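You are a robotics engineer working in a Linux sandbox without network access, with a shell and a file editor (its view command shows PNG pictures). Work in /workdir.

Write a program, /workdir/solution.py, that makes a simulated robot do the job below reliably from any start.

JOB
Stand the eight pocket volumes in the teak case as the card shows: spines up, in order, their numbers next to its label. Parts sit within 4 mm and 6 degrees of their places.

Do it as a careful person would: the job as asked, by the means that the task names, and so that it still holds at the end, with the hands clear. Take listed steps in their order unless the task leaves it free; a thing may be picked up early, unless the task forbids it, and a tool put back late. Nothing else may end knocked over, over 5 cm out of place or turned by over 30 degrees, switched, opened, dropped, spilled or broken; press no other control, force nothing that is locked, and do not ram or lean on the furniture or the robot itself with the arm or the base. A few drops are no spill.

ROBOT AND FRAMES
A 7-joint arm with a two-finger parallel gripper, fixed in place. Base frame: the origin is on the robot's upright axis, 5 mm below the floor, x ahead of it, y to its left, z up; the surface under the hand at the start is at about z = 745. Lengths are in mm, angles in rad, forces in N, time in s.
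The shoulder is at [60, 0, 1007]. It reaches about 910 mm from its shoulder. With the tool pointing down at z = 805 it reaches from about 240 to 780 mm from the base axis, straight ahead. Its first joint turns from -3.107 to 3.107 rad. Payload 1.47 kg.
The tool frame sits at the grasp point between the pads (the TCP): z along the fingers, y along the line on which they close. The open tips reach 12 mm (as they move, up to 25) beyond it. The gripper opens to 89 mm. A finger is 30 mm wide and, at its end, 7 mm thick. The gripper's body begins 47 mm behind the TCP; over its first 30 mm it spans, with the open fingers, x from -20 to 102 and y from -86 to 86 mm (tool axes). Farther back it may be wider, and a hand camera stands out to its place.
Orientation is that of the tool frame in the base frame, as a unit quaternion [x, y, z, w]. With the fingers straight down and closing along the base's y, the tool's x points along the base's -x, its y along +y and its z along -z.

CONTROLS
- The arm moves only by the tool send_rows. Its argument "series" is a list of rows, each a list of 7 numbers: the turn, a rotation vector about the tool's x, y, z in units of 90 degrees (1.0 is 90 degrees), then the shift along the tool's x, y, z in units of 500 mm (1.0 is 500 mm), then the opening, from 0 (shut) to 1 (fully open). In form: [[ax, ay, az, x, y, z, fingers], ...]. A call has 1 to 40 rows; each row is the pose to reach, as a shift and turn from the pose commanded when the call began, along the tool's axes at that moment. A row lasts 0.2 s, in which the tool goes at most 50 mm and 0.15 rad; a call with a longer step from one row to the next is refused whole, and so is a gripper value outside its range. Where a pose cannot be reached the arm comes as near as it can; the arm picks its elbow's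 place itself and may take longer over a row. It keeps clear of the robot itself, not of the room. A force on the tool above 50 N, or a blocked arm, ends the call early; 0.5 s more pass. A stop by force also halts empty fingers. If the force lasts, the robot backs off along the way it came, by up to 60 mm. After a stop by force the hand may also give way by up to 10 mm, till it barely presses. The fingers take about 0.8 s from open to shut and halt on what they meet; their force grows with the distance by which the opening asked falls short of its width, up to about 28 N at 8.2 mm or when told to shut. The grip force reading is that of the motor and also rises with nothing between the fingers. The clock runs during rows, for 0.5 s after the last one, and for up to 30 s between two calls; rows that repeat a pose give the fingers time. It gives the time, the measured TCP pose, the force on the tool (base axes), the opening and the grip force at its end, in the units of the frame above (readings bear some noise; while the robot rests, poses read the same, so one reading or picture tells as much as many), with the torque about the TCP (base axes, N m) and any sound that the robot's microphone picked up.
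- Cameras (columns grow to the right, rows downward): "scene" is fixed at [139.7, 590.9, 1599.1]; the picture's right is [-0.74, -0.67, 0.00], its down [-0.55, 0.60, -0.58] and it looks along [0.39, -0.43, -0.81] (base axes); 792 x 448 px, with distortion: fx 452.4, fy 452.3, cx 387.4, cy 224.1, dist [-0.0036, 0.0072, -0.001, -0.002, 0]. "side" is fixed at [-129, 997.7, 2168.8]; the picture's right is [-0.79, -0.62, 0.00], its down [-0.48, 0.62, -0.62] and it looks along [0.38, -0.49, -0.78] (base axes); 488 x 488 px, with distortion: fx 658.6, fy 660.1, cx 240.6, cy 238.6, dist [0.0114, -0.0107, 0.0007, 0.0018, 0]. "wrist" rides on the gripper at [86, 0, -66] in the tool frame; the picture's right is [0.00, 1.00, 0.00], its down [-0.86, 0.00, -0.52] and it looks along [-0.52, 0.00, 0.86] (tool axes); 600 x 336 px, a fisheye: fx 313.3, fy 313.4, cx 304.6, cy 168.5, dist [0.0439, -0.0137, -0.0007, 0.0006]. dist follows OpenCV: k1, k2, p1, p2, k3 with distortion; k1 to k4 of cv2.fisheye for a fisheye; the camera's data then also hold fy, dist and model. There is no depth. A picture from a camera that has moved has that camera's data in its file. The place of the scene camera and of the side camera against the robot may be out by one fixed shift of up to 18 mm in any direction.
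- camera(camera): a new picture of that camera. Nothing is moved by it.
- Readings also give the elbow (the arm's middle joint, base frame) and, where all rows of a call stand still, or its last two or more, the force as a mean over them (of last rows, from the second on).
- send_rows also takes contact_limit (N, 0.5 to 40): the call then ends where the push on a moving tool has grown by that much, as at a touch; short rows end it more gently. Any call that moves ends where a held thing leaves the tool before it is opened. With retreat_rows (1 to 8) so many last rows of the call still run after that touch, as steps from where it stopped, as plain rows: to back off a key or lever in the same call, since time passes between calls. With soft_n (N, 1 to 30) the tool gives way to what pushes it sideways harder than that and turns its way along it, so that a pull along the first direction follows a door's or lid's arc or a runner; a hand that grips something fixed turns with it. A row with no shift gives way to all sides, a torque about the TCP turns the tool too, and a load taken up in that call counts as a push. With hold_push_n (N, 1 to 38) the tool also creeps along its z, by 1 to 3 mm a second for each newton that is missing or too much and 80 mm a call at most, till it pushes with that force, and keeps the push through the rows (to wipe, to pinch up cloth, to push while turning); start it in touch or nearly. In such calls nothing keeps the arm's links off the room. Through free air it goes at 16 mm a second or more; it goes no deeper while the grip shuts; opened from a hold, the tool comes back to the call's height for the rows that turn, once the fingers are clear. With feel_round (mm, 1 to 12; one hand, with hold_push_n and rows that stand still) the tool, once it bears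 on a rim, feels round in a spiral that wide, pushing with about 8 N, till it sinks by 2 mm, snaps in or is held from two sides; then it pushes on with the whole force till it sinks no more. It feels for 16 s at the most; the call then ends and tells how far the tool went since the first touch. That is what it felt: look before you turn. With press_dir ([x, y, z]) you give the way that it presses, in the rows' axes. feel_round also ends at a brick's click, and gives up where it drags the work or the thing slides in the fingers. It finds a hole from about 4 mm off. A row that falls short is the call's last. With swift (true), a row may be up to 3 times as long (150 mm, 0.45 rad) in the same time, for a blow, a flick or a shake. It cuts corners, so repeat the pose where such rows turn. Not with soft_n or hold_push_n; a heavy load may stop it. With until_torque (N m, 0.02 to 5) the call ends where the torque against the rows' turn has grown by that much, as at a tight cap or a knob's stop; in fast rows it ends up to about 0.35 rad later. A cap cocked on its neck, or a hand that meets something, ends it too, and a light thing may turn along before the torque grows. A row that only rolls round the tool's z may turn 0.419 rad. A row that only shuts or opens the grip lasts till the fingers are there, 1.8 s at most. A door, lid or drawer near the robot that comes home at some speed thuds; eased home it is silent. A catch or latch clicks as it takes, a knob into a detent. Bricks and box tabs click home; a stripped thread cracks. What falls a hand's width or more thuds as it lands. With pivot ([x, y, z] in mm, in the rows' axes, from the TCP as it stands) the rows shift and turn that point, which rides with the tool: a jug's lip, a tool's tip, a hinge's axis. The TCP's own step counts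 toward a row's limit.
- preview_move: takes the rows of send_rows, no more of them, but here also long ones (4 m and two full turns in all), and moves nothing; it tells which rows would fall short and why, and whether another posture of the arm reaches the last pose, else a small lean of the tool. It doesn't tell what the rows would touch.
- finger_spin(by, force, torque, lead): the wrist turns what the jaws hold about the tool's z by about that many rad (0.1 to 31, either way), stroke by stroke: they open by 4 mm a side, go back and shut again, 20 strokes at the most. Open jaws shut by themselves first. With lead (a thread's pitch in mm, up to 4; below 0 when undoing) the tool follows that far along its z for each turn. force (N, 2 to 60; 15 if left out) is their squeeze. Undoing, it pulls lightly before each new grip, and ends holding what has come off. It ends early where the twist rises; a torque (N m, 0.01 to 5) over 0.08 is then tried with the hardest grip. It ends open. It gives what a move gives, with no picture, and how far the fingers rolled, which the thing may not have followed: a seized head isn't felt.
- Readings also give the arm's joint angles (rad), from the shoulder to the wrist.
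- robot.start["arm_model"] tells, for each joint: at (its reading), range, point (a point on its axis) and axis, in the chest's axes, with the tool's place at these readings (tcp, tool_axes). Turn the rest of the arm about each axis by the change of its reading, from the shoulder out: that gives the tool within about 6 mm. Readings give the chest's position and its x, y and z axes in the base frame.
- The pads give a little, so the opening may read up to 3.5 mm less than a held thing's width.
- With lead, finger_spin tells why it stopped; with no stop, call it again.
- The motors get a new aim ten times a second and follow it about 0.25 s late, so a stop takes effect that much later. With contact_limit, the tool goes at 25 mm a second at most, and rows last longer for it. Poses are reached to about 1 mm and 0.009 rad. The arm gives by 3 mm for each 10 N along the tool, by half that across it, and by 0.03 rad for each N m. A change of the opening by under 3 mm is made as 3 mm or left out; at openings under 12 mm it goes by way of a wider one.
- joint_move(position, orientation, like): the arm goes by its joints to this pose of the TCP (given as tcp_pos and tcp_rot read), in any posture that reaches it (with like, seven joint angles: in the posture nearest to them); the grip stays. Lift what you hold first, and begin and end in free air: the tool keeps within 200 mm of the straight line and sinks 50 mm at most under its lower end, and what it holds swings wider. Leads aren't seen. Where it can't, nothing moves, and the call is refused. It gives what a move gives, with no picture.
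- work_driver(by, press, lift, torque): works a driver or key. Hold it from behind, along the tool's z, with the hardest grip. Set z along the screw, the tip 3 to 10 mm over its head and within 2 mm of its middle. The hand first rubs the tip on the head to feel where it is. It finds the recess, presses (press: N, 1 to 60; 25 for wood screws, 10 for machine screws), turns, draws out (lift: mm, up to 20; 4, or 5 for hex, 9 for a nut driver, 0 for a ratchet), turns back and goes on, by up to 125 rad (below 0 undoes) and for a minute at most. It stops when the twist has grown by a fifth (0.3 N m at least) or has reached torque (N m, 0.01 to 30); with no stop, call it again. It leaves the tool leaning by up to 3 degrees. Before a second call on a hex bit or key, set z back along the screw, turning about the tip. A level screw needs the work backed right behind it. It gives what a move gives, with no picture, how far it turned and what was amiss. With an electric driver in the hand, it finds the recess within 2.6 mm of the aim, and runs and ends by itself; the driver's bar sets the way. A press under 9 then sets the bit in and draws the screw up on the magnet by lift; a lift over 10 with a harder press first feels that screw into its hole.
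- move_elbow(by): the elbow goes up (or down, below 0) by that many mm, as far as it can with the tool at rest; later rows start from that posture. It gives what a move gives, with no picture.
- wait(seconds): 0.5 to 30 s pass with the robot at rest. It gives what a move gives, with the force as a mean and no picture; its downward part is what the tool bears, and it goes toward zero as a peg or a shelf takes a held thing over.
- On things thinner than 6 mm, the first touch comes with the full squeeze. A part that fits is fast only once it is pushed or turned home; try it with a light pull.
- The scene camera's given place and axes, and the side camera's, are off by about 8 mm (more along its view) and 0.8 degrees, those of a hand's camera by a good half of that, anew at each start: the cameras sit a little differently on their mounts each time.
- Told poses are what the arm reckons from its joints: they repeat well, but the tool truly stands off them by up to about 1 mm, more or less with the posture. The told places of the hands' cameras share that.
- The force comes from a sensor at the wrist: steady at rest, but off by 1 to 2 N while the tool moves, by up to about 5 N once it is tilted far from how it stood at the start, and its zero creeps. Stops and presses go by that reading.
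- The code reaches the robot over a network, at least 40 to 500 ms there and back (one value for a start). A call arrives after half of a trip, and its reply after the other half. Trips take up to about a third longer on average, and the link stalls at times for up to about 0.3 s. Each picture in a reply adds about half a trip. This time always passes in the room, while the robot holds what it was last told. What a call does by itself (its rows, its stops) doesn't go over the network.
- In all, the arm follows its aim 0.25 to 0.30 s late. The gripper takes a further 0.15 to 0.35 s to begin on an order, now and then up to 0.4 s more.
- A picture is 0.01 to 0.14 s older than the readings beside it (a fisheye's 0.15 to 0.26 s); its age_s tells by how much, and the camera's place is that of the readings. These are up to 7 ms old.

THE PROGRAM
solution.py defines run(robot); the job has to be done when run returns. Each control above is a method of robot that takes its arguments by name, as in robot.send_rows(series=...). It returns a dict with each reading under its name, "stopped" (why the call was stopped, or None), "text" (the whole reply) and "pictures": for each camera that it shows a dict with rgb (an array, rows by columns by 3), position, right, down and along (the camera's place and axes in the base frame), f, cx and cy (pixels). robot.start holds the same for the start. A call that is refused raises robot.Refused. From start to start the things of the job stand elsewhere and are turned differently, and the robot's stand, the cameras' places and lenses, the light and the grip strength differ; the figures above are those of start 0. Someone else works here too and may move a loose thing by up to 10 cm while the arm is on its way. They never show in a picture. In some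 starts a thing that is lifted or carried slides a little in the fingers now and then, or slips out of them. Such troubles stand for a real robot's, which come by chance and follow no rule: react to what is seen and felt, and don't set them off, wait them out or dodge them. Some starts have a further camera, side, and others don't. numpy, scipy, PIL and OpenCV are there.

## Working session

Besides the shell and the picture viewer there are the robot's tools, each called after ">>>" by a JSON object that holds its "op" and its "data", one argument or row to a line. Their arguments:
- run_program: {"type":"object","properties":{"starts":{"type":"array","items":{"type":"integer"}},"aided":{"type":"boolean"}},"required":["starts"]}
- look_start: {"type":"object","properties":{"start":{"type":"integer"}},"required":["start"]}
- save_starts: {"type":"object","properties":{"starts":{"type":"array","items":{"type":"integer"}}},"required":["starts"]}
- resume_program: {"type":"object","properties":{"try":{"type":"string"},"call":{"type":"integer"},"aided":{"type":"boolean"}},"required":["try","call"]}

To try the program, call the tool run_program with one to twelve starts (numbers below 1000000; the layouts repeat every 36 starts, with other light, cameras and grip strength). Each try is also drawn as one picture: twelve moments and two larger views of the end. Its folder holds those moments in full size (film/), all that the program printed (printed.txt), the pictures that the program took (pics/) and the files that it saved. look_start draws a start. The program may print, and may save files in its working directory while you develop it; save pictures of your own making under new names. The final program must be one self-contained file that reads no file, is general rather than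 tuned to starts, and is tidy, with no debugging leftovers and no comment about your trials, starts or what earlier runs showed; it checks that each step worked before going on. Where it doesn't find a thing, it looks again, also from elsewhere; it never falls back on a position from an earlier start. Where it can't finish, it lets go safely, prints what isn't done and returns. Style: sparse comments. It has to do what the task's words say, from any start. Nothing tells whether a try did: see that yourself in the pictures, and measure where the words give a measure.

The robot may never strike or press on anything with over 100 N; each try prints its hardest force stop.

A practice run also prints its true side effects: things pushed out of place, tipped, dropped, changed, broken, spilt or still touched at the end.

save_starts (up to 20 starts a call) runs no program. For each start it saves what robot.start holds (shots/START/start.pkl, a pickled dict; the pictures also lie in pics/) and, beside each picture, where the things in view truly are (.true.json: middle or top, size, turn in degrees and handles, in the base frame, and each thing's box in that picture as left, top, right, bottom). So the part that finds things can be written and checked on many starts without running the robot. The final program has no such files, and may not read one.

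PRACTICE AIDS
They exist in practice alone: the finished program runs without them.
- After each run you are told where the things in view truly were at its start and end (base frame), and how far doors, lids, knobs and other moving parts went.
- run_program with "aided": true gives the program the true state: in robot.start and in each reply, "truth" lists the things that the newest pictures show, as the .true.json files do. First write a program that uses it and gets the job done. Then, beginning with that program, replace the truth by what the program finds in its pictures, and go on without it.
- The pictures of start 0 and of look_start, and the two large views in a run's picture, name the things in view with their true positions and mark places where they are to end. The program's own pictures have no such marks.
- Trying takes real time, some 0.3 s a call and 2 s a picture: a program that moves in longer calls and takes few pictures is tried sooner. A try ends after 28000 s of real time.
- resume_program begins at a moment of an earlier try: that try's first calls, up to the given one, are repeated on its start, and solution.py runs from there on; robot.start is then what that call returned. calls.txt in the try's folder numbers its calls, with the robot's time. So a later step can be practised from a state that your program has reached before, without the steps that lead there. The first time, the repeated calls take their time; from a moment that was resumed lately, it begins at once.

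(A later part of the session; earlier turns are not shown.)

```bash
cd /workdir && cat src/d_job.py
```

```text
DEPTH = 22.0
LEAN, DIP = 0.18, 0.09
TIP_LEAN, TIP_BITE = 0.16, 4.0
AT_RIM, IN_RIM = RIM - FLOOR + 8, RIM - FLOOR - 5
OVER_ROW = HEIGHT + 24
MOST_TRIES = 4
STAND_ROOM = np.array([76, 65, 19])
HAND_PARTS = ((0, -75, (35, 70, 28)), (70, -80, (42, 45, 33)), (0, -200, (55, 55, 100)))


def grip_pose(n, flip, lean, depth=DEPTH):
    """The tool in the frame of volume n."""
    return shift(z=-depth) @ turn(z=flip * np.pi / 2) @ turn(x=np.pi) @ turn(y=lean) @ shift(z=-tip_reach(THICK[n]))


def rolled(T, angle, pivot):
    return T @ pose(pivot, (0, angle, 0)) @ pose(-np.array(pivot))


def middle_of(book):
    return apply(book, (0, 0, -HEIGHT / 2))


def foot_of(n, book):
    """The point under the middle of volume n, at the height of its lowest corner."""
    return middle_of(book) - np.abs(book[2, :3]) @ book_box(n, book)[1] * UP


def fingertip(T):
    """The tool pointing down onto T, with the edge of its shut fingers that is far from the camera."""
    return T @ turn(x=np.pi) @ shift(15, 0, -tip_reach(0))


def count_inside(points, boxes):
    return sum(np.sum(np.all(np.abs(apply(inv(T), points)) < half, axis=-1)) for T, half in boxes)


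class Scene:
    """Where the case and the volumes were last seen, and the looks that find them."""

    def __init__(self, arm, start):
        self.arm, self.chain = arm, arm.chain
        eye, along = (np.array(start["pictures"]["scene"][key]) for key in ("position", "along"))
        self.bearing = self.chain.bearing(eye + along * (TABLE_GUESS + RIM - eye[2]) / along[2])
        self.table = TABLE_GUESS
        self.case = None
        self.books, self.row, self.slots = {}, {}, []
        self.lost_at, self.around, self.palette = None, [], None
        self.views, self.records = [], []

    def boxes(self):
        return [book_box(n, T, 0.5) for n, T in self.books.items()]

    def spot(self, swing, radius):
        point = apply(pose(self.chain.shoulder, (0, 0, np.clip(self.bearing + swing, -1.95, 1.95))), (radius, 0, 0))
        return np.r_[point[:2], self.table + HEIGHT]

    def same_way_round(self, T):
        return T @ turn(z=np.pi * (self.case is not None and T[:3, 0] @ self.case[:3, 0] < 0))

    def on_table(self, T):
        return pose((*T[:2, 3], self.table + RIM), (0, 0, heading(T)))

    def in_the_case(self, T):
        return np.all(np.abs((inv(self.case) @ T)[:2, 3]) < INNER + WALL)

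    def note_books(self, view):
        spines = find_spines(view, self.table + HEIGHT + STAND_FLOOR - 3)
        records = [(view, n, T, seen) for n, (T, seen) in spines.items() if T[2, 2] > 0.98 and n not in self.row]
        self.books.update({n: T for _, n, T, _ in records})
        dbg('seen', [r[1] for r in records])
        return records

    def take_in(self, view, errors=(0,)):
        """Notes all that the picture shows, and keeps it for the calibration."""
        self.views.append(view)
        self.records += self.note_books(view)
        if len(self.books) > 2:
            self.table = np.median([T[2, 3] for T in self.books.values()]) - HEIGHT - STAND_FLOOR
        for error in errors:
            found = find_case(view, self.table + RIM + error, self.boxes(), True)
            dbg('   and', error, found and (found[0][:3, 3].round(), len(found[1])))
            if found and len(found[1]) >= 40:
                T, quality, sightings = track_case(view, self.same_way_round(found[0]), 10, self.boxes(), (2.5, 1.5))
                if quality > 0.8:
                    self.case = T
                    self.records.append((view, "case", T, sightings))
                    return

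    def sweep(self):
        for swing, radius in ((-0.5, 540), (0.5, 580), (0, 520), (0.6, 740), (0.9, 560), (-0.85, 480), (0, 380),
                              (0.25, 700), (-0.3, 700), (0.7, 380), (-0.6, 380), (1.2, 600), (-1.2, 560)):
            yield self.arm.look_at(self.spot(swing, radius), 380)

    def survey(self):
        arm = self.arm
        arm.rise(max(0, self.table + 330 - arm.pose[2, 3]), step=45)
        self.views, self.records = [], []
        for view in self.sweep():
            self.take_in(view)
            if len({record[1] for record in self.records}) > len(THICK):
                break
        if self.case is None:
            raise Trouble("the case is not to be seen")
        for swing, slant in ((-1.6, 0.3), (0, -0.25), (1.6, 0.3), (0, 0.45)):
            self.take_in(arm.look_at(self.case[:3, 3], 300, swing, slant), (0, -10, 10))
        if sum(record[1] == "case" for record in self.records) < 3:
            raise Trouble("the case is not seen clearly")
        self.recalibrate()
        self.find_label()
        self.slots = [levelled(T) for T in self.books.values() if T[2, 3] > self.table + HEIGHT + STAND_FLOOR / 2]
        self.palette = learn_palette(self.views, self.volumes(0), self.walls() + self.stands())
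        dbg('case', as_six(self.case).round(3))

    def recalibrate(self):
        calibration, error = calibrate(self.records)
        dbg('cal', calibration.round(4), round(error, 2))
        if error > 2.0:
            raise Trouble("the pictures disagree")
        self.arm.calibration = calibration
        for view in self.views:
            view.correct(calibration)
        heights = []
        for view, name, T, sightings in self.records:
            if name == "case":
                self.case = self.same_way_round(levelled(fit(view, sightings, T, (20, 20, 20, 0.001, 0.001, 0.2))))
                heights.append(self.case[2, 3])
            elif name in self.books:
                self.books[name] = fit(view, sightings, levelled(T), LOOSE)
        self.table = np.median(heights) - RIM
        dbg('table', np.round(heights, 1) - RIM)

    def find_label(self):
        def evidence():
            recent = [view for view in self.views if track_case(view, self.case, 1, self.boxes(), (2.5,))[1] > 0.6]
            return sum(label_evidence(view, self.case, self.boxes()) for view in recent)

        near = np.sign(apply(inv(self.case), self.chain.shoulder)[1])
        for side, slant in ((near, 0.55), (-near, 0.55), (near, 0.7), (-near, 0.7)):
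            if abs(evidence()) > 0.6:
                break
            wall = apply(self.case, (0, side * (INNER[1] + WALL), 0))
            swing = np.angle(np.exp(1j * (heading(self.case) + side * np.pi / 2 - self.chain.bearing(wall))))
            self.take_in(self.arm.look_at(wall, 400, np.clip(swing, -2.6, 2.6), slant))
        dbg('label', evidence())
        if abs(evidence()) < 0.3:
            raise Trouble("the label is not to be seen")
        if evidence() < 0:
            self.case = self.case @ turn(z=np.pi)

    def looks(self, target, distance, angles):
        for swing, slant in angles:
            if self.chain.posture(self.arm.view_pose(target, distance, swing, slant)) is not None:
                yield self.arm.look_at(target, distance, swing, slant)

    def ring(self, near):
        return self.looks(np.r_[near[:2], self.table + 70], 380, [(swing, 0.6) for swing in centred(5, 1.2)])

    def find_fallen(self, n, views):
        spots = np.random.default_rng(0).uniform((100, -850, 10), (900, 850, 190), (80000, 3))
        spots = apply(pose((*self.chain.shoulder[:2], self.table), (0, 0, self.bearing)), spots)
        dbg('state', DUMP(self, n, views))
        return Search(views, self.volumes(0), self.walls(), self.palette).best_pose(n, spots) if views else None

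    def seek(self, n):
        """Looks for volume n where it was lost, then all over the table.

        Gives None once it is seen standing, else the pose of a fallen volume.
        """
        stages = [self.sweep()]
        if self.lost_at is not None:
            close = self.looks(np.r_[self.lost_at[:2], self.table + HEIGHT], 330, ((0, 0), (-1.2, 0.35)))
            stages.insert(0, itertools.chain(close, self.ring(self.lost_at)))
        for stage in stages:
            self.around = []
            for view in stage:
                self.note_books(view)
                if n in self.books:
                    return None
                self.around.append(view)
            book = self.find_fallen(n, self.around)
            if book is not None and (stage is stages[-1] or norm((middle_of(book) - self.lost_at)[:2]) > 70):
                self.around = list(self.ring(middle_of(book)))
                book = self.find_fallen(n, self.around)
            if book is not None:
                return book
        raise Hopeless(f"volume {n} is not to be found")

    def volumes(self, margin):
        standing = self.books | {n: self.case @ place for n, place in self.row.items()}
        return [book_box(n, T, margin) for n, T in standing.items()]

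    def walls(self):
        sides = [(self.case @ shift(*(side * way * (INNER + WALL / 2)), -RIM / 2),
                  np.r_[np.where(way, WALL / 2, INNER + WALL), RIM / 2]) for way in np.eye(2) for side in (-1, 1)]
        return sides + [(self.case @ shift(z=FLOOR / 2 - RIM), np.r_[INNER, FLOOR / 2])]

    def stands(self):
        return [(T @ shift(z=STAND_ROOM[2] - HEIGHT - STAND_FLOOR), STAND_ROOM) for T in self.slots]

    def obstacles(self):
        return self.volumes(0.5) + self.walls() + self.stands()

    def has_room(self, tool, opening, boxes):
        """Whether the hand is clear at this pose, and the wrist does not stand out behind the work."""
        parts = finger_boxes(tool, opening, 1) + [(tool @ shift(x, 0, z), half) for x, z, half in HAND_PARTS]
        lattice = np.array(list(itertools.product(centred(5, 0.5), repeat=3)))
        points = np.concatenate([apply(T, lattice * half) for T, half in parts])
        outward = self.chain.radius(apply(tool, (0, 0, -200))) - self.chain.radius(tool[:3, 3])
        return (outward < 110 and self.chain.slack(tool) > 5 and points[:, 2].min() > self.table + 8
                and not count_inside(points, boxes) and self.chain.posture(tool) is not None)

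    def bare_table(self):
        """A test for whether points lie over the bare table."""
        boxes = self.obstacles() + [book_box(3, T) for T in self.slots]
        beside = apply(self.case @ shift(z=-RIM), grid(centred(28, 10), centred(25, 10)))
        ticks = np.arange(-500, 1000, 10)
        bare = same_hue(self.views + self.around, grid(ticks, ticks) + self.table * UP, beside, boxes)
        return lambda points: ndimage.map_coordinates(bare, (points.T[1::-1] - ticks[0]) / 10, order=0).T

    def bare_spots(self, near):
        """Frames on the table where a volume may stand, the handiest first."""
        spots = [pose(self.spot(swing, radius) - HEIGHT * UP, (0, 0, yaw)) for swing in centred(61, 0.04)
                 for radius in range(380, 660, 20) for yaw in centred(8, np.pi / 4)]
        patch = grid(centred(5, 15), centred(13, 15)).reshape(-1, 3)
        bare = self.bare_table()(np.array([apply(T, patch) for T in spots])).all(axis=1)
        dbg('bare', bare.sum())
        return sorted(itertools.compress(spots, bare),
                      key=lambda T: norm(T[:3, 3] - near) + 2 * max(500, self.chain.radius(T[:3, 3])))

    def case_near(self, view, guess):
        """The case's pose if the picture shows it within a few millimetres of the guess, else None."""
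        T = track_row(view, guess, self.row, self.boxes()) if self.row else None
        boxes = self.boxes() + [book_box(n, guess @ place, 1.0) for n, place in self.row.items()]
        for search in (2.5, 6):
            rim, quality, sightings = track_case(view, guess if T is None else T, 0.7, boxes, (search, 2, 1.5))
            dbg('  case', T is not None and as_six(inv(guess) @ T)[[0, 1, 2, 5]].round(3), round(quality, 2), len(sightings), as_six(inv(guess) @ rim)[[0, 1, 2, 5]].round(3))
            if quality > 0.75 and len(sightings) >= (20 if T is None else 28):
                return rim
            if T is not None:
                return T
        return None

    def follow_case(self, view):
        """Measures the case anew, also if it was moved; False if the picture doesn't show it."""
        def guesses():
            yield self.case
            for n, (T, _) in find_spines(view, self.table + FLOOR + HEIGHT).items():
                if n in self.row:
                    yield T @ inv(self.row[n])
            found = find_case(view, self.table + RIM, self.boxes(), False)
            if found:
                yield self.same_way_round(found[0])

        for guess in guesses():
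            if norm(guess[:2, 3] - self.case[:2, 3]) < 150:
                T = self.case_near(view, self.on_table(guess))
                if T is not None:
                    self.case = self.on_table(T)
                    return True
        return False

    def regain_case(self):
        """Looks for the case from further off, with the tool upright so that a volume may stay in the fingers."""
        for swing, aside in itertools.product((0, -1.3, 1.3), (-150, 150)):
            above = self.arm.view_pose(self.case[:3, 3], 400, swing, 0.45)
            self.arm.travel(self.arm.in_reach(above @ shift(y=aside)))
            if self.follow_case(self.arm.look()):
                dbg('regain', as_six(self.case).round(2))
                return
        raise Trouble("the case is not to be found")


class Job:
    """Fills the case from its far end, each volume pressing the row together before it is let go."""

    def __init__(self, robot):
        self.arm = Arm(robot)
        self.chain = self.arm.chain
        self.scene = Scene(self.arm, robot.start)
        self.order, self.far = [], 1
        self.tries = 0
        self.hand_bias = self.rest = None

    def slot(self, n):
        before = self.order[:self.order.index(n)]
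        return self.far * (INNER[0] - sum(THICK[k] for k in before) - THICK[n] / 2)

    def in_case(self, x, lift=0.0, y=0.0):
        return self.scene.case @ shift(x, y, FLOOR + HEIGHT - RIM + lift)

    def offset(self, n):
        """How volume n stands off its place."""
        return as_six(inv(self.in_case(self.slot(n))) @ self.scene.case @ self.scene.row[n])

    def stance(self, n, x, lift, y=0.0, dip=0.0):
        """Volume n with its lowest corner at this lift: one end dipped, and leaning unless it is the last."""
        corner = np.array([-self.far * THICK[n] / 2, -np.sign(dip) * LENGTH / 2, -HEIGHT])
        lean = -self.far * LEAN * (n != self.order[-1])
        return self.in_case(x, lift, y) @ pose(corner, (0, lean, 0)) @ turn(x=dip) @ pose(-corner)

    def furthest(self, n, x, grip, lift=AT_RIM):
        """x, or the nearest place short of it that the arm reaches with volume n."""
        while self.chain.slack(self.stance(n, x, lift) @ grip) < 5 and self.far * x > -INNER[0] - WALL:
            x -= self.far
        return x

    def choose_grip(self, n, book):
        """The grip, and the angle by which a distant volume has to be tipped towards the robot."""
        toward = np.sign(apply(inv(book), self.chain.shoulder)[0])
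        options = []
        for flip, lean in itertools.product((-1, 1), np.radians(np.arange(-15, 26, 5))):
< truncated lines 314-468 >
...ook[2, 0] < 0)) @ shift(THICK[n] / 2, 0, -HEIGHT) @ turn(y=np.pi / 2)
        lying = pose((*middle[:2], scene.table + THICK[n]), (0, 0, heading(edge))) @ shift(x=HEIGHT / 2)
        flat = edge[2, 2] > 0.99 and abs(edge[2, 3] - lying[2, 3]) < 8
        inside = scene.in_the_case(pose(middle)) and foot_of(n, book)[2] < scene.table + RIM / 2
        cover = edge[:3, 2] @ scene.case[:3, :3]
        dbg('fallen', middle.round(1), 'tilt', np.degrees(np.arccos([book[2, 2], edge[2, 2]])).round(), 'yaw', np.degrees(heading(edge)).round(1), flat, inside, cover.round(2))
        if inside and self.far * cover[0] > 0.5 and abs(book[2, 1]) < 0.15 and book[2, 2] > 0.5:
            self.push_upright(n)
        elif not flat and (plan := self.choose_pinch(n, book)):
            self.pinch(n, book, *plan)
        elif inside or edge[2, 2] < 0.6:
            raise Hopeless(f"there is no way to take hold of volume {n}")
        elif (slide := self.way_to_room(lying, flat)).any():
            self.drag(edge, slide)
        else:
            self.tip_up(n, lying)

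    def approach(self, n):
        """Hovers over volume n and measures it: its pose, the grip, the tipping angle and the arm's drift."""
        arm, scene = self.arm, self.scene
        for _ in range(4):
            was = levelled(scene.books[n])
            grip, roll = self.choose_grip(n, was)
            arm.travel(arm.in_reach(shift(z=DEPTH + 48) @ rolled(was, roll, (0, 0, -DEPTH)) @ grip @ shift(x=8)))
            arm.fingers(THICK[n] + 18 + 50 * abs(roll), 0)
            view = arm.look()
            book, quality, _ = track_spine(view, n, was, LOOSE)
            dbg('pick', n, round(quality, 2), read_number(view, book), as_six(inv(was) @ book).round(3), round(book[2, 3] - scene.table, 1))
            if quality < 0.8 or read_number(view, book) not in (n, None):
                break
            scene.books[n] = book
            if norm(book[:3, 3] - was[:3, 3]) < 6:
                pitch = np.arcsin(book[2, 1])
                return levelled(book) @ turn(x=pitch * (abs(pitch) > 0.025)), grip, roll, arm.drift()
        scene.lost_at = scene.books.pop(n)[:3, 3]
        raise Trouble(f"volume {n} is not where it was")

    def measure_held(self, view):
        """The held volume's pose in the tool's frame, and its sightings."""
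        arm, spread = self.arm, (2, 10, 10, 0.15, 0.003, 0.03)
        for sink, pitch in itertools.product((0, 9), (0, 0.15, -0.15, 0.3, -0.3)):
            guess = view.tool @ arm.hand @ shift(z=-sink) @ turn(x=pitch)
            T, quality, sightings = track_spine(view, arm.held, guess, spread, [], (7, 4, 2, 1.5))
            dbg('  held', round(quality, 2), len(sightings), as_six(inv(view.tool @ arm.hand) @ T).round(3))
            if quality > 0.72 and len(sightings) >= 12:
                return inv(view.tool) @ T, sightings
        raise Trouble(f"volume {arm.held} is not seen in the fingers")

    def pick(self, n):
        arm, scene = self.arm, self.scene
        book, grip, roll, drift = self.approach(n)
        astride = drift @ rolled(book, roll, (0, 0, -DEPTH)) @ grip
        if not (arm.move(arm.in_reach(shift(z=DEPTH + 14) @ astride, spare=1), step=12, contact_limit=8)
                and arm.move(astride, step=4, contact_limit=6)):
            raise Trouble(f"the fingers met something at volume {n}")
        if roll:
            edge = (np.sign(roll) * THICK[n] / 2, 0, -HEIGHT)
            tipped = drift @ rolled(book, roll, edge) @ grip
            arm.fingers(THICK[n] + 5 + DEPTH * abs(roll), 0)
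            arm.move(tipped, step=3, contact_limit=10)
        arm.fingers(0, 2)
        arm.held, arm.hand, self.rest = n, inv(grip), book
        self.hand_bias, self.tries = np.zeros(6), 0
        del scene.books[n]
        if not arm.gripping():
            raise Trouble(f"volume {n} is not in the fingers")
        view = arm.look()
        hand, sightings = self.measure_held(view)
        if not roll and all(record[1] != "held" for record in scene.records):
            scene.records.append((view, "held", arm.hand, sightings))
            scene.views.append(view)
            scene.recalibrate()
            hand = self.measure_held(view)[0]
        if not roll and book[2, 1] == 0:
            self.hand_bias[3] = np.clip((view.tool @ hand)[2, 1], -0.01, 0.01)
        if not (self.clear_off(12 * abs(roll)) and arm.gripping()):
            raise Trouble(f"volume {n} did not come up")

    def hover(self, x):
        """Carries the held volume over the case and measures both; gives the arm's drift."""
        arm, scene = self.arm, self.scene
        for _ in range(4):
            over = self.stance(arm.held, x, OVER_ROW + 4)
            tool = over @ inv(arm.hand)
            arm.travel(arm.in_reach(pose(35 * unit(tool[:3, 0] * (1, 1, 0))) @ tool, apply(over, (0, 0, -HEIGHT))))
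            if not arm.gripping():
                raise Trouble(f"volume {arm.held} slipped out")
            view = arm.look()
            slid = as_six(inv(arm.hand) @ self.measure_held(view)[0]) - self.hand_bias
            arm.hand = arm.hand @ nudge(slid * (1, 1, 1, 1, 0, 0.5))
            if not scene.follow_case(view):
                scene.regain_case()
            elif norm(as_six(inv(over) @ self.stance(arm.held, x, OVER_ROW + 4)) * (1, 1, 1, 0, 0, 100)) < 6:
                return arm.drift()
        raise Trouble("the case is not seen clearly")

    def place(self):
        """Takes the held volume in by one corner first, presses the row together with it and sets it down.

        It leans away from the row to leave room for a finger, and rocks upright when let go.
        """
        arm, scene, far = self.arm, self.scene, self.far
        n = arm.held
        self.tries += 1
        slot, last = self.slot(n), n == self.order[-1]
        behind = max([0.0] + [-far * self.offset(k)[0] for k in scene.row])
        entry = self.furthest(n, slot - far * (behind + 7), inv(arm.hand))
        drift = self.hover(entry)
        grip = inv(arm.hand)

        def tool(*where):
            return drift @ self.stance(n, *where) @ grip

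        ends = [end for end in (-1, 1) if self.chain.slack(tool(entry, AT_RIM, 0, end * DIP)) > 3] or [0]
        end = ends[(self.tries - 1) % len(ends)]
        path = [arm.in_reach(tool(entry, z), apply(self.stance(n, entry, z), (0, 0, -HEIGHT)), 3)
                for z in np.linspace(OVER_ROW, AT_RIM, 4)]
        if not (arm.move(path[0], step=15) and arm.move(*path[1:], step=5, contact_limit=6)):
            raise Trouble(f"volume {n} met something over the case")
        if INNER[0] + far * entry < THICK[n] / 2 + 14:
            arm.move(tool(slot + far * min(self.tries, 3), AT_RIM), step=3, hold=1, contact_limit=14)
            entry = slot - far * (1.4 - 0.7 * min(self.tries, 3) if last else 6)
        bottom = tool(entry, 1.5)
        if last:
            tips = apply(grip, [(x, 0, tip_reach(THICK[n])) for x in (-15, 15)])
            bottom = tool(slot - far * 1.5, 3 - CROWN - tips[:, 2].min())
        path = [tool(entry, AT_RIM, 3 * end, end * DIP), tool(entry, IN_RIM, 3 * end, end * DIP),
                tool(entry, IN_RIM, -1.5 * end, end * DIP), tool(entry, IN_RIM - 2, -1.5 * end), tool(entry, IN_RIM - 14)]
        if not arm.move(*path, bottom, step=4, contact_limit=9 if last else 6):
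            short = arm.pose[2, 3] - bottom[2, 3]
            dbg('  short', round(short, 1))
            if short > 12 or not arm.gripping():
                raise Trouble(f"volume {n} caught on the way in")
            drift = shift(z=short + 1.5) @ drift
        rest = slot - far * 1.5
        if not last:
            rest = self.furthest(n, slot + far * (2 if behind < 1.2 else 4.5), grip, 2)
            arm.move(tool(entry, 1.5), tool(rest, 1.5), step=3, hold=2, contact_limit=14)
            rest += (arm.measured() - tool(rest, 1.5))[:3, 3] @ scene.case[:3, 0] - far * 0.7
            arm.move(tool(rest, 0), step=3)
        if not arm.gripping():
            raise Trouble(f"volume {n} slipped out")
        arm.fingers(THICK[n] + 4, 2)
        arm.held = None
        self.expect(n, rest - slot)
        arm.move(arm.in_reach(pose(25 * UP + 6 * far * (not last) * scene.case[:3, 0]) @ arm.pose, spare=1), step=3)
        self.inspect()

    def expect(self, new, short):
        """Notes where the new volume and those that it pushed along should stand now."""
        scene = self.scene
        pushed = [n for n in scene.row if self.far * (short - self.offset(n)[0]) > 1.5]
        for n in pushed + [new]:
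            scene.row.pop(n, None)
            scene.books[n] = self.in_case(self.slot(n) + short)

    def inspect(self):
        """Backs off and looks into the case; the row is then those volumes that stand there in order."""
        arm, scene = self.arm, self.scene
        height = max(0, scene.table + FLOOR + HEIGHT + 98 - arm.pose[2, 3])
        arm.move(arm.in_reach(shift(z=height) @ arm.pose @ shift(x=35)), opening=FULL_OPEN, hold=2)
        places = {n: inv(scene.case) @ T for n, T in scene.books.items() if scene.in_the_case(T)} | scene.row
        seen = {}
        for swing in (None, -1.2, 1.2):
            view = arm.look() if swing is None else arm.look_at(scene.case[:3, 3], 300, swing, 0.3)
            if scene.follow_case(view):
                for n, place in places.items():
                    T, quality, _ = track_spine(view, n, levelled(scene.case @ place), LOOSE)
                    if quality > 0.75:
                        seen[n] = inv(scene.case) @ T
                if len(seen) < len(places) or swing:
                    spines = find_spines(view, scene.table + FLOOR + HEIGHT)
                    seen = {n: inv(scene.case) @ T for n, (T, _) in spines.items() if scene.in_the_case(T)} | seen
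                if set(places) <= set(seen):
                    break
            dbg('  poor', set(places) - set(seen))
        scene.books = {n: T for n, T in scene.books.items() if n not in places}
        scene.books.update({n: scene.case @ place for n, place in seen.items()})
        standing = [n for n, T in seen.items() if T[0, 0] > 0.98 and T[2, 3] > FLOOR + HEIGHT - RIM - 8
                    and abs(T[0, 3] - self.slot(n)) < 18 and abs(T[0, 3]) + THICK[n] / 2 < INNER[0] + 4]
        scene.row = {n: seen[n] for n in itertools.takewhile(standing.__contains__, self.order)}
        scene.books = {n: T for n, T in scene.books.items() if n not in scene.row}
        if not set(places) <= set(seen):
            scene.lost_at = scene.case[:3, 3]
        dbg('  row', [self.offset(n)[0].round(1).item() for n in scene.row], [self.offset(n).round(3) for n in scene.row][-1:], 'z', [self.offset(n)[2].round(1).item() for n in scene.row])

    def proud(self):
        """The volumes that are not down on the case's floor."""
        return [n for n in self.scene.row if self.offset(n)[2] + abs(self.offset(n)[3]) * LENGTH / 3 > 3.5]

    def poke(self, n, start, end, limit):
        """Pushes volume n with the shut fingers, their tips going from start to end."""
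        arm = self.arm
        grip = max((grip_pose(n, flip, 0, CROWN) for flip in (-1, 1)), key=lambda T: (start @ T)[:3, 0] @ arm.pose[:3, 0])
        clear = shift(z=self.scene.table + FLOOR + HEIGHT + 45 - min(start[2, 3], end[2, 3]))
        dbg('press', n)
        arm.travel(arm.in_reach(clear @ start @ grip))
        arm.fingers(0)
        if arm.move(arm.in_reach(start @ grip, start[:3, 3]), step=5, contact_limit=6):
            arm.move(arm.in_reach(end @ grip, end[:3, 3]), step=5, contact_limit=limit)
        back = pose(3 * unit((start - end)[:3, 3])) @ arm.pose
        arm.move(back, arm.in_reach(clear @ back), step=10)
        self.inspect()

    def press_down(self, n):
        offset = self.offset(n)
        top = self.in_case(self.slot(n) + offset[0], 0, np.clip(offset[3] * 1000, -45, 45))
        self.poke(n, shift(z=offset[2] + 12) @ top, shift(z=-2) @ top, 20)

    def push_upright(self, n):
        """Sweeps the finger tips over the rim, to raise a volume that leans on the case's near end."""
        level = RIM - FLOOR - HEIGHT + CROWN + 3
        self.scene.books[n] = self.in_case(self.slot(n))
        self.poke(n, self.in_case(-self.far * (INNER[0] + 28), level),
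                  self.in_case(self.slot(n) - self.far * (THICK[n] / 2 + 7), level), 10)

    def step(self):
        """Does the next thing; False once the job is done."""
        if not self.order:
            self.scene.survey()
            self.far = 1 if apply(inv(self.scene.case), self.chain.shoulder)[0] < 0 else -1
            self.order = sorted(THICK)[::self.far]
        elif self.arm.held and self.tries < MOST_TRIES:
            self.place()
        elif self.arm.held:
            self.set_down()
        elif self.proud():
            self.press_down(self.proud()[0])
        elif len(self.scene.row) < len(self.order):
            n = self.order[len(self.scene.row)]
            if n in self.scene.books:
                self.pick(n)
            else:
                self.rescue(n)
        else:
            return False
        return True

    def clear_off(self, spare=0.0):
        """Rises until the fingers, or what they hold, are above all the volumes."""
        arm = self.arm
        lowest = foot_of(arm.held, arm.pose @ arm.hand) if arm.held else apply(arm.pose, (0, 0, 50))
        heights = np.linspace(0, max(0, self.scene.table + FLOOR + OVER_ROW + spare - lowest[2]), 7)[1:]
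        return arm.move(*(arm.in_reach(shift(z=z) @ arm.pose, lowest + z * UP, 3) for z in heights), step=10)

    def recover(self):
        arm = self.arm
        if arm.held and not arm.gripping():
            self.scene.lost_at, arm.held = arm.pose[:3, 3], None
            if arm.width > 5:
                arm.fingers(arm.width + 8)
        self.clear_off(0 if arm.held else 100)

    def work(self):
        troubles, upset = 0, False
        for _ in range(70):
            try:
                if upset:
                    self.recover()
                upset = False
                if not self.step():
                    return
            except (Trouble, self.arm.robot.Refused) as trouble:
                print("Retrying:", trouble)
                troubles, upset = troubles + (1 if self.order else 4), True
                if troubles > 11:
                    break
        raise Hopeless("too many steps failed")

    def withdraw(self):
        if self.arm.gripping():
            self.set_down()
        self.recover()


def run(robot):
    job = Job(robot)
    for stage in (job.work, job.withdraw):
        try:
            stage()
        except (Hopeless, Trouble, robot.Refused) as reason:
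            print("Giving up:", reason)
    missing = [n for n in sorted(THICK) if n not in job.scene.row or n in job.proud()]
    print(f"Not done: volumes {missing} are not in place." if missing else "All eight volumes stand in the case.")
```

```bash
cd /workdir && sed -n 308,472p src/d_job.py
```

```text
    def choose_grip(self, n, book):
        """The grip, and the angle by which a distant volume has to be tipped towards the robot."""
        toward = np.sign(apply(inv(book), self.chain.shoulder)[0])
        options = []
        for flip, lean in itertools.product((-1, 1), np.radians(np.arange(-15, 26, 5))):
            grip = grip_pose(n, flip, lean)
            entry = self.furthest(n, self.slot(n) - self.far * 8, grip)
            over_case = self.stance(n, entry, AT_RIM) @ grip
            short = abs(self.slot(n) - self.far * 8 - entry) + 99 * (self.chain.slack(over_case) < 5)
            for roll in np.radians(np.arange(0, 33, 2)):
                tool = rolled(book, toward * roll, (0, 0, -DEPTH)) @ grip
                if self.chain.slack(shift(z=DEPTH) @ tool) > 5:
                    ends = [self.chain.posture(self.arm.in_reach(T)) for T in (tool, over_case)]
                    if all(q is not None for q in ends):
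                        twist = max(abs(q[6]) + abs(q[2]) for q in ends)
                        options.append((abs(lean) + 1.5 * roll + 0.01 * short + 0.01 * twist, flip, lean, toward * roll))
                    break
        if not options:
            raise Hopeless(f"volume {n} is out of reach")
        _, flip, lean, roll = min(options)
        dbg('grip', flip, round(np.degrees(lean)), round(np.degrees(roll)))
        return grip_pose(n, flip, lean), roll

    def way_to_room(self, edge, flat):
        """The shortest slide over the bare table that lays a volume flat, with room for the hand at its fore-edge."""
        boxes, bare = self.scene.obstacles(), self.scene.bare_table()
        body = apply(edge, grid(np.linspace(-HEIGHT, 0, 9), centred(11, LENGTH / 10)) - 12 * UP)
        nearest = min(450, self.chain.radius(edge[:3, 3]))
        crowded = count_inside(body, boxes)
        for slide in sorted(grid(centred(71, 5), centred(41, 10)).reshape(-1, 3) @ edge[:3, :3].T, key=norm):
            there, spare = pose(slide) @ edge, 4 * slide.any()
            needed = [(60, 15, -12), (32, LENGTH / 2, -12), (152, 42, 60)] + [(-HEIGHT - 12, 80, -12)] * (not flat)
            room = [grid(np.linspace(0, far + spare, 20), centred(9, (wide + spare) / 4)) + up * UP for far, wide, up in needed]
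            fresh = np.any(np.abs(apply(inv(edge), body + slide)[..., :2] + (HEIGHT / 2, 0)) > (75, 100), axis=-1)
            if ((flat or norm(slide) > 20) and self.chain.radius(there[:3, 3]) >= nearest
                    and self.chain.slack(fingertip(there @ turn(y=TIP_LEAN))) > 5 + spare
                    and np.mean(fresh & ~bare(body + slide)) < 0.12 and not count_inside(apply(there, room), boxes)
                    and all(count_inside(body + part * slide, boxes) <= crowded for part in (0.3, 0.6, 1))):
                return slide
        raise Hopeless("there is no room to stand a fallen volume up")

    def come_over(self, tool):
        """Brings the shut fingers to just above this pose; gives the pose corrected for the arm's drift."""
        arm = self.arm
        arm.travel(arm.in_reach(shift(z=150) @ tool))
        arm.fingers(0)
        path = [arm.in_reach(shift(z=z) @ tool, spare=1) for z in (110, 70, 30, 7)]
        if not arm.move(*path, step=5, contact_limit=6):
            raise Trouble("the hand met something over a fallen volume")
        return arm.drift() @ tool

    def touch_cover(self, tool, depth):
        if self.arm.move(shift(z=4) @ tool, shift(z=-depth) @ tool, step=2, contact_limit=3):
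            raise Trouble("the fingers missed a fallen volume")

    def drag(self, edge, slide):
        arm, middle = self.arm, apply(edge, (-HEIGHT / 2, 0, 0))
        further = max((0 * slide, slide), key=lambda part: self.chain.radius(middle + part))
        camera = grid(np.arange(0, 150, 10), centred(5, 25)) + 60 * UP
        tips = [pose(middle, (0, 0, self.chain.bearing(middle) + swing)) for swing in (0, -0.8, 0.8, -1.6, 1.6, -2.6, 2.6)]
        tip = min(tips, key=lambda T: count_inside([apply(T, camera), apply(T, camera) + slide], self.scene.obstacles()))
        tool = pose(-further) @ arm.in_reach(pose(further) @ fingertip(tip), middle + further, 10)
        slope = np.arccos(edge[2, 2])
        dbg('drag', slide.round())
        self.touch_cover(self.come_over(shift(z=5 + 40 * slope) @ tool), 20 + 50 * slope)
        arm.press(0 * slide, 12)
        goal = arm.pose[:3, 3] + slide
        for _ in range(2):
            arm.press((goal - arm.pose[:3, 3]) * (1, 1, 0), 12)
        arm.let_up()
        self.clear_off(60)

    def tip_up(self, n, edge):
        """Presses on the cover at its fore-edge and draws it outward till the spine rises; one stroke rolls it upright."""
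        arm, outward, thick = self.arm, edge[:3, 0], THICK[n]
        beside = self.come_over(fingertip(edge @ shift(x=8) @ turn(y=TIP_LEAN)))
        # A small shove puts the fore-edge exactly at the fingers.
        shove = [pose(x * outward + z * UP) @ beside for x, z in ((0, -9), (-13, -9), (-13, -9), (-13, -9), (-12, 5))]
        if not arm.move(*shove, step=3, contact_limit=7):
            raise Trouble("the hand met something beside a fallen volume")
        self.touch_cover(pose(-(13 + TIP_BITE) * outward) @ beside, 12)
        for force in (8, 14, 19):
            arm.press(0.2 * arm.force * (1, 1, 0), force)
        start = arm.pose
        for _ in range(30):
            out, _, up = (arm.pose - start)[:3, 3] @ edge[:3, :3] / thick
            dbg('  tip', round(out, 2), round(up, 2), force, (arm.force @ edge[:3, :3]).round(1))
            if out > 0.27:
                break
            arm.press((1.3 if arm.force @ outward > -2 and out < 0.1 else 0.8) * outward, force)
        if up > -0.2:
            stroke = [pose(thick * (x * outward + z * UP)) @ arm.pose for x, z in ((0.4, -0.16), (0.58, 0.22), (0.58, 0.5))]
            arm.move(*stroke, hold=12)
        dbg('  tip', *((arm.measured() - start)[:3, 3] @ edge[:3, :3] / thick).round(2)[::2], force, (arm.force @ edge[:3, :3]).round(1))
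        arm.let_up(2 * outward)
        self.clear_off()

    def choose_pinch(self, n, book):
        """A grip on a fallen volume, and a pose on the table to which it brings the spine up or nearer to that."""
        scene, opening = self.scene, THICK[n] + 18
        boxes, spots = scene.obstacles(), scene.bare_spots(middle_of(book))
        options = []
        for y, z, flip, lean in itertools.product((0, -50, 50), (-25, -53, -80), (-1, 1), np.radians(np.arange(0, 360, 15))):
            grip = shift(0, y, z) @ grip_pose(n, flip, lean, 0)
            for quarter in (0, -1, 1):
                rest = turn(x=quarter * np.pi / 2)
                tilts = np.arccos(np.clip([-(T @ grip)[2, 2] for T in (book, rest)], -1, 1))
                if tilts[0] < 1.65 and tilts[1] < 1.1:
                    hangs = np.array([(apply(T, (0, y, z)) - middle_of(T))[2] for T in (book, rest)])
                    cost = np.sum(tilts ** 2) + 2 * abs(quarter) + (abs(y) - hangs.sum() / 2) / 100
                    options.append((cost, grip, pose(-foot_of(n, rest)) @ rest))
        for _, grip, rest in sorted(options, key=lambda option: option[0]):
            if all(scene.has_room(book @ grip @ shift(z=z), opening, boxes + [book_box(n, book, 4)]) for z in (0, -50)):
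                for spot in spots[:200:3]:
                    if scene.has_room(spot @ rest @ grip, opening, boxes):
                        dbg('pinch', as_six(grip).round(2), (book @ grip)[:3, 2].round(2), as_six(spot @ rest).round(2))
                        return grip, spot @ rest
        return None

    def pinch(self, n, book, grip, rest):
        arm = self.arm
        back = book @ grip @ shift(z=-50)
        heights = np.linspace(max(40, self.scene.table + 280 - back[2, 3]), 0, 5)
        path = [arm.in_reach(shift(z=z) @ back, spare=3) for z in heights]
        arm.travel(path[0])
        arm.fingers(THICK[n] + 18)
        if not (arm.move(*path[1:], step=5, contact_limit=6) and arm.move(arm.drift() @ book @ grip, step=4, contact_limit=6)):
            arm.move(arm.pose @ shift(z=-15), step=5)
            raise Trouble("the fingers met something at a fallen volume")
        arm.fingers(0, 2)
        arm.held, arm.hand = min(THICK, key=lambda k: abs(THICK[k] - arm.width)), inv(grip)
        self.rest, self.tries = rest, MOST_TRIES
        if not arm.gripping():
            raise Trouble("a fallen volume is not in the fingers")
        self.set_down()

    def set_down(self):
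        """Stands the held volume on its resting place and lets go of it."""
        arm, n = self.arm, self.arm.held
        foot = foot_of(n, self.rest)
        path = [arm.in_reach(shift(z=z) @ self.rest @ inv(arm.hand), foot + z * UP, 3)
                for z in np.linspace(FLOOR + OVER_ROW + 40, -10, 6)]
        if not self.clear_off(40):
            raise Trouble(f"volume {n} did not come up")
        arm.travel(path[0])
        arm.move(*path[1:], step=4, contact_limit=6)
        arm.fingers(THICK[n] + 12, 2)
        arm.held, self.scene.lost_at = None, foot
        self.clear_off(100)

    def rescue(self, n):
        """Finds volume n; if it has fallen, does one thing towards standing it up."""
        scene = self.scene
        book = scene.seek(n)
        if book is None:
            if scene.in_the_case(scene.books[n]):
                self.inspect()
            return
        middle = scene.lost_at = middle_of(book)
        edge = book @ turn(z=np.pi * (book[2, 0] < 0)) @ shift(THICK[n] / 2, 0, -HEIGHT) @ turn(y=np.pi / 2)
        lying = pose((*middle[:2], scene.table + THICK[n]), (0, 0, heading(edge))) @ shift(x=HEIGHT / 2)
        flat = edge[2, 2] > 0.99 and abs(edge[2, 3] - lying[2, 3]) < 8
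        inside = scene.in_the_case(pose(middle)) and foot_of(n, book)[2] < scene.table + RIM / 2
        cover = edge[:3, 2] @ scene.case[:3, :3]
```

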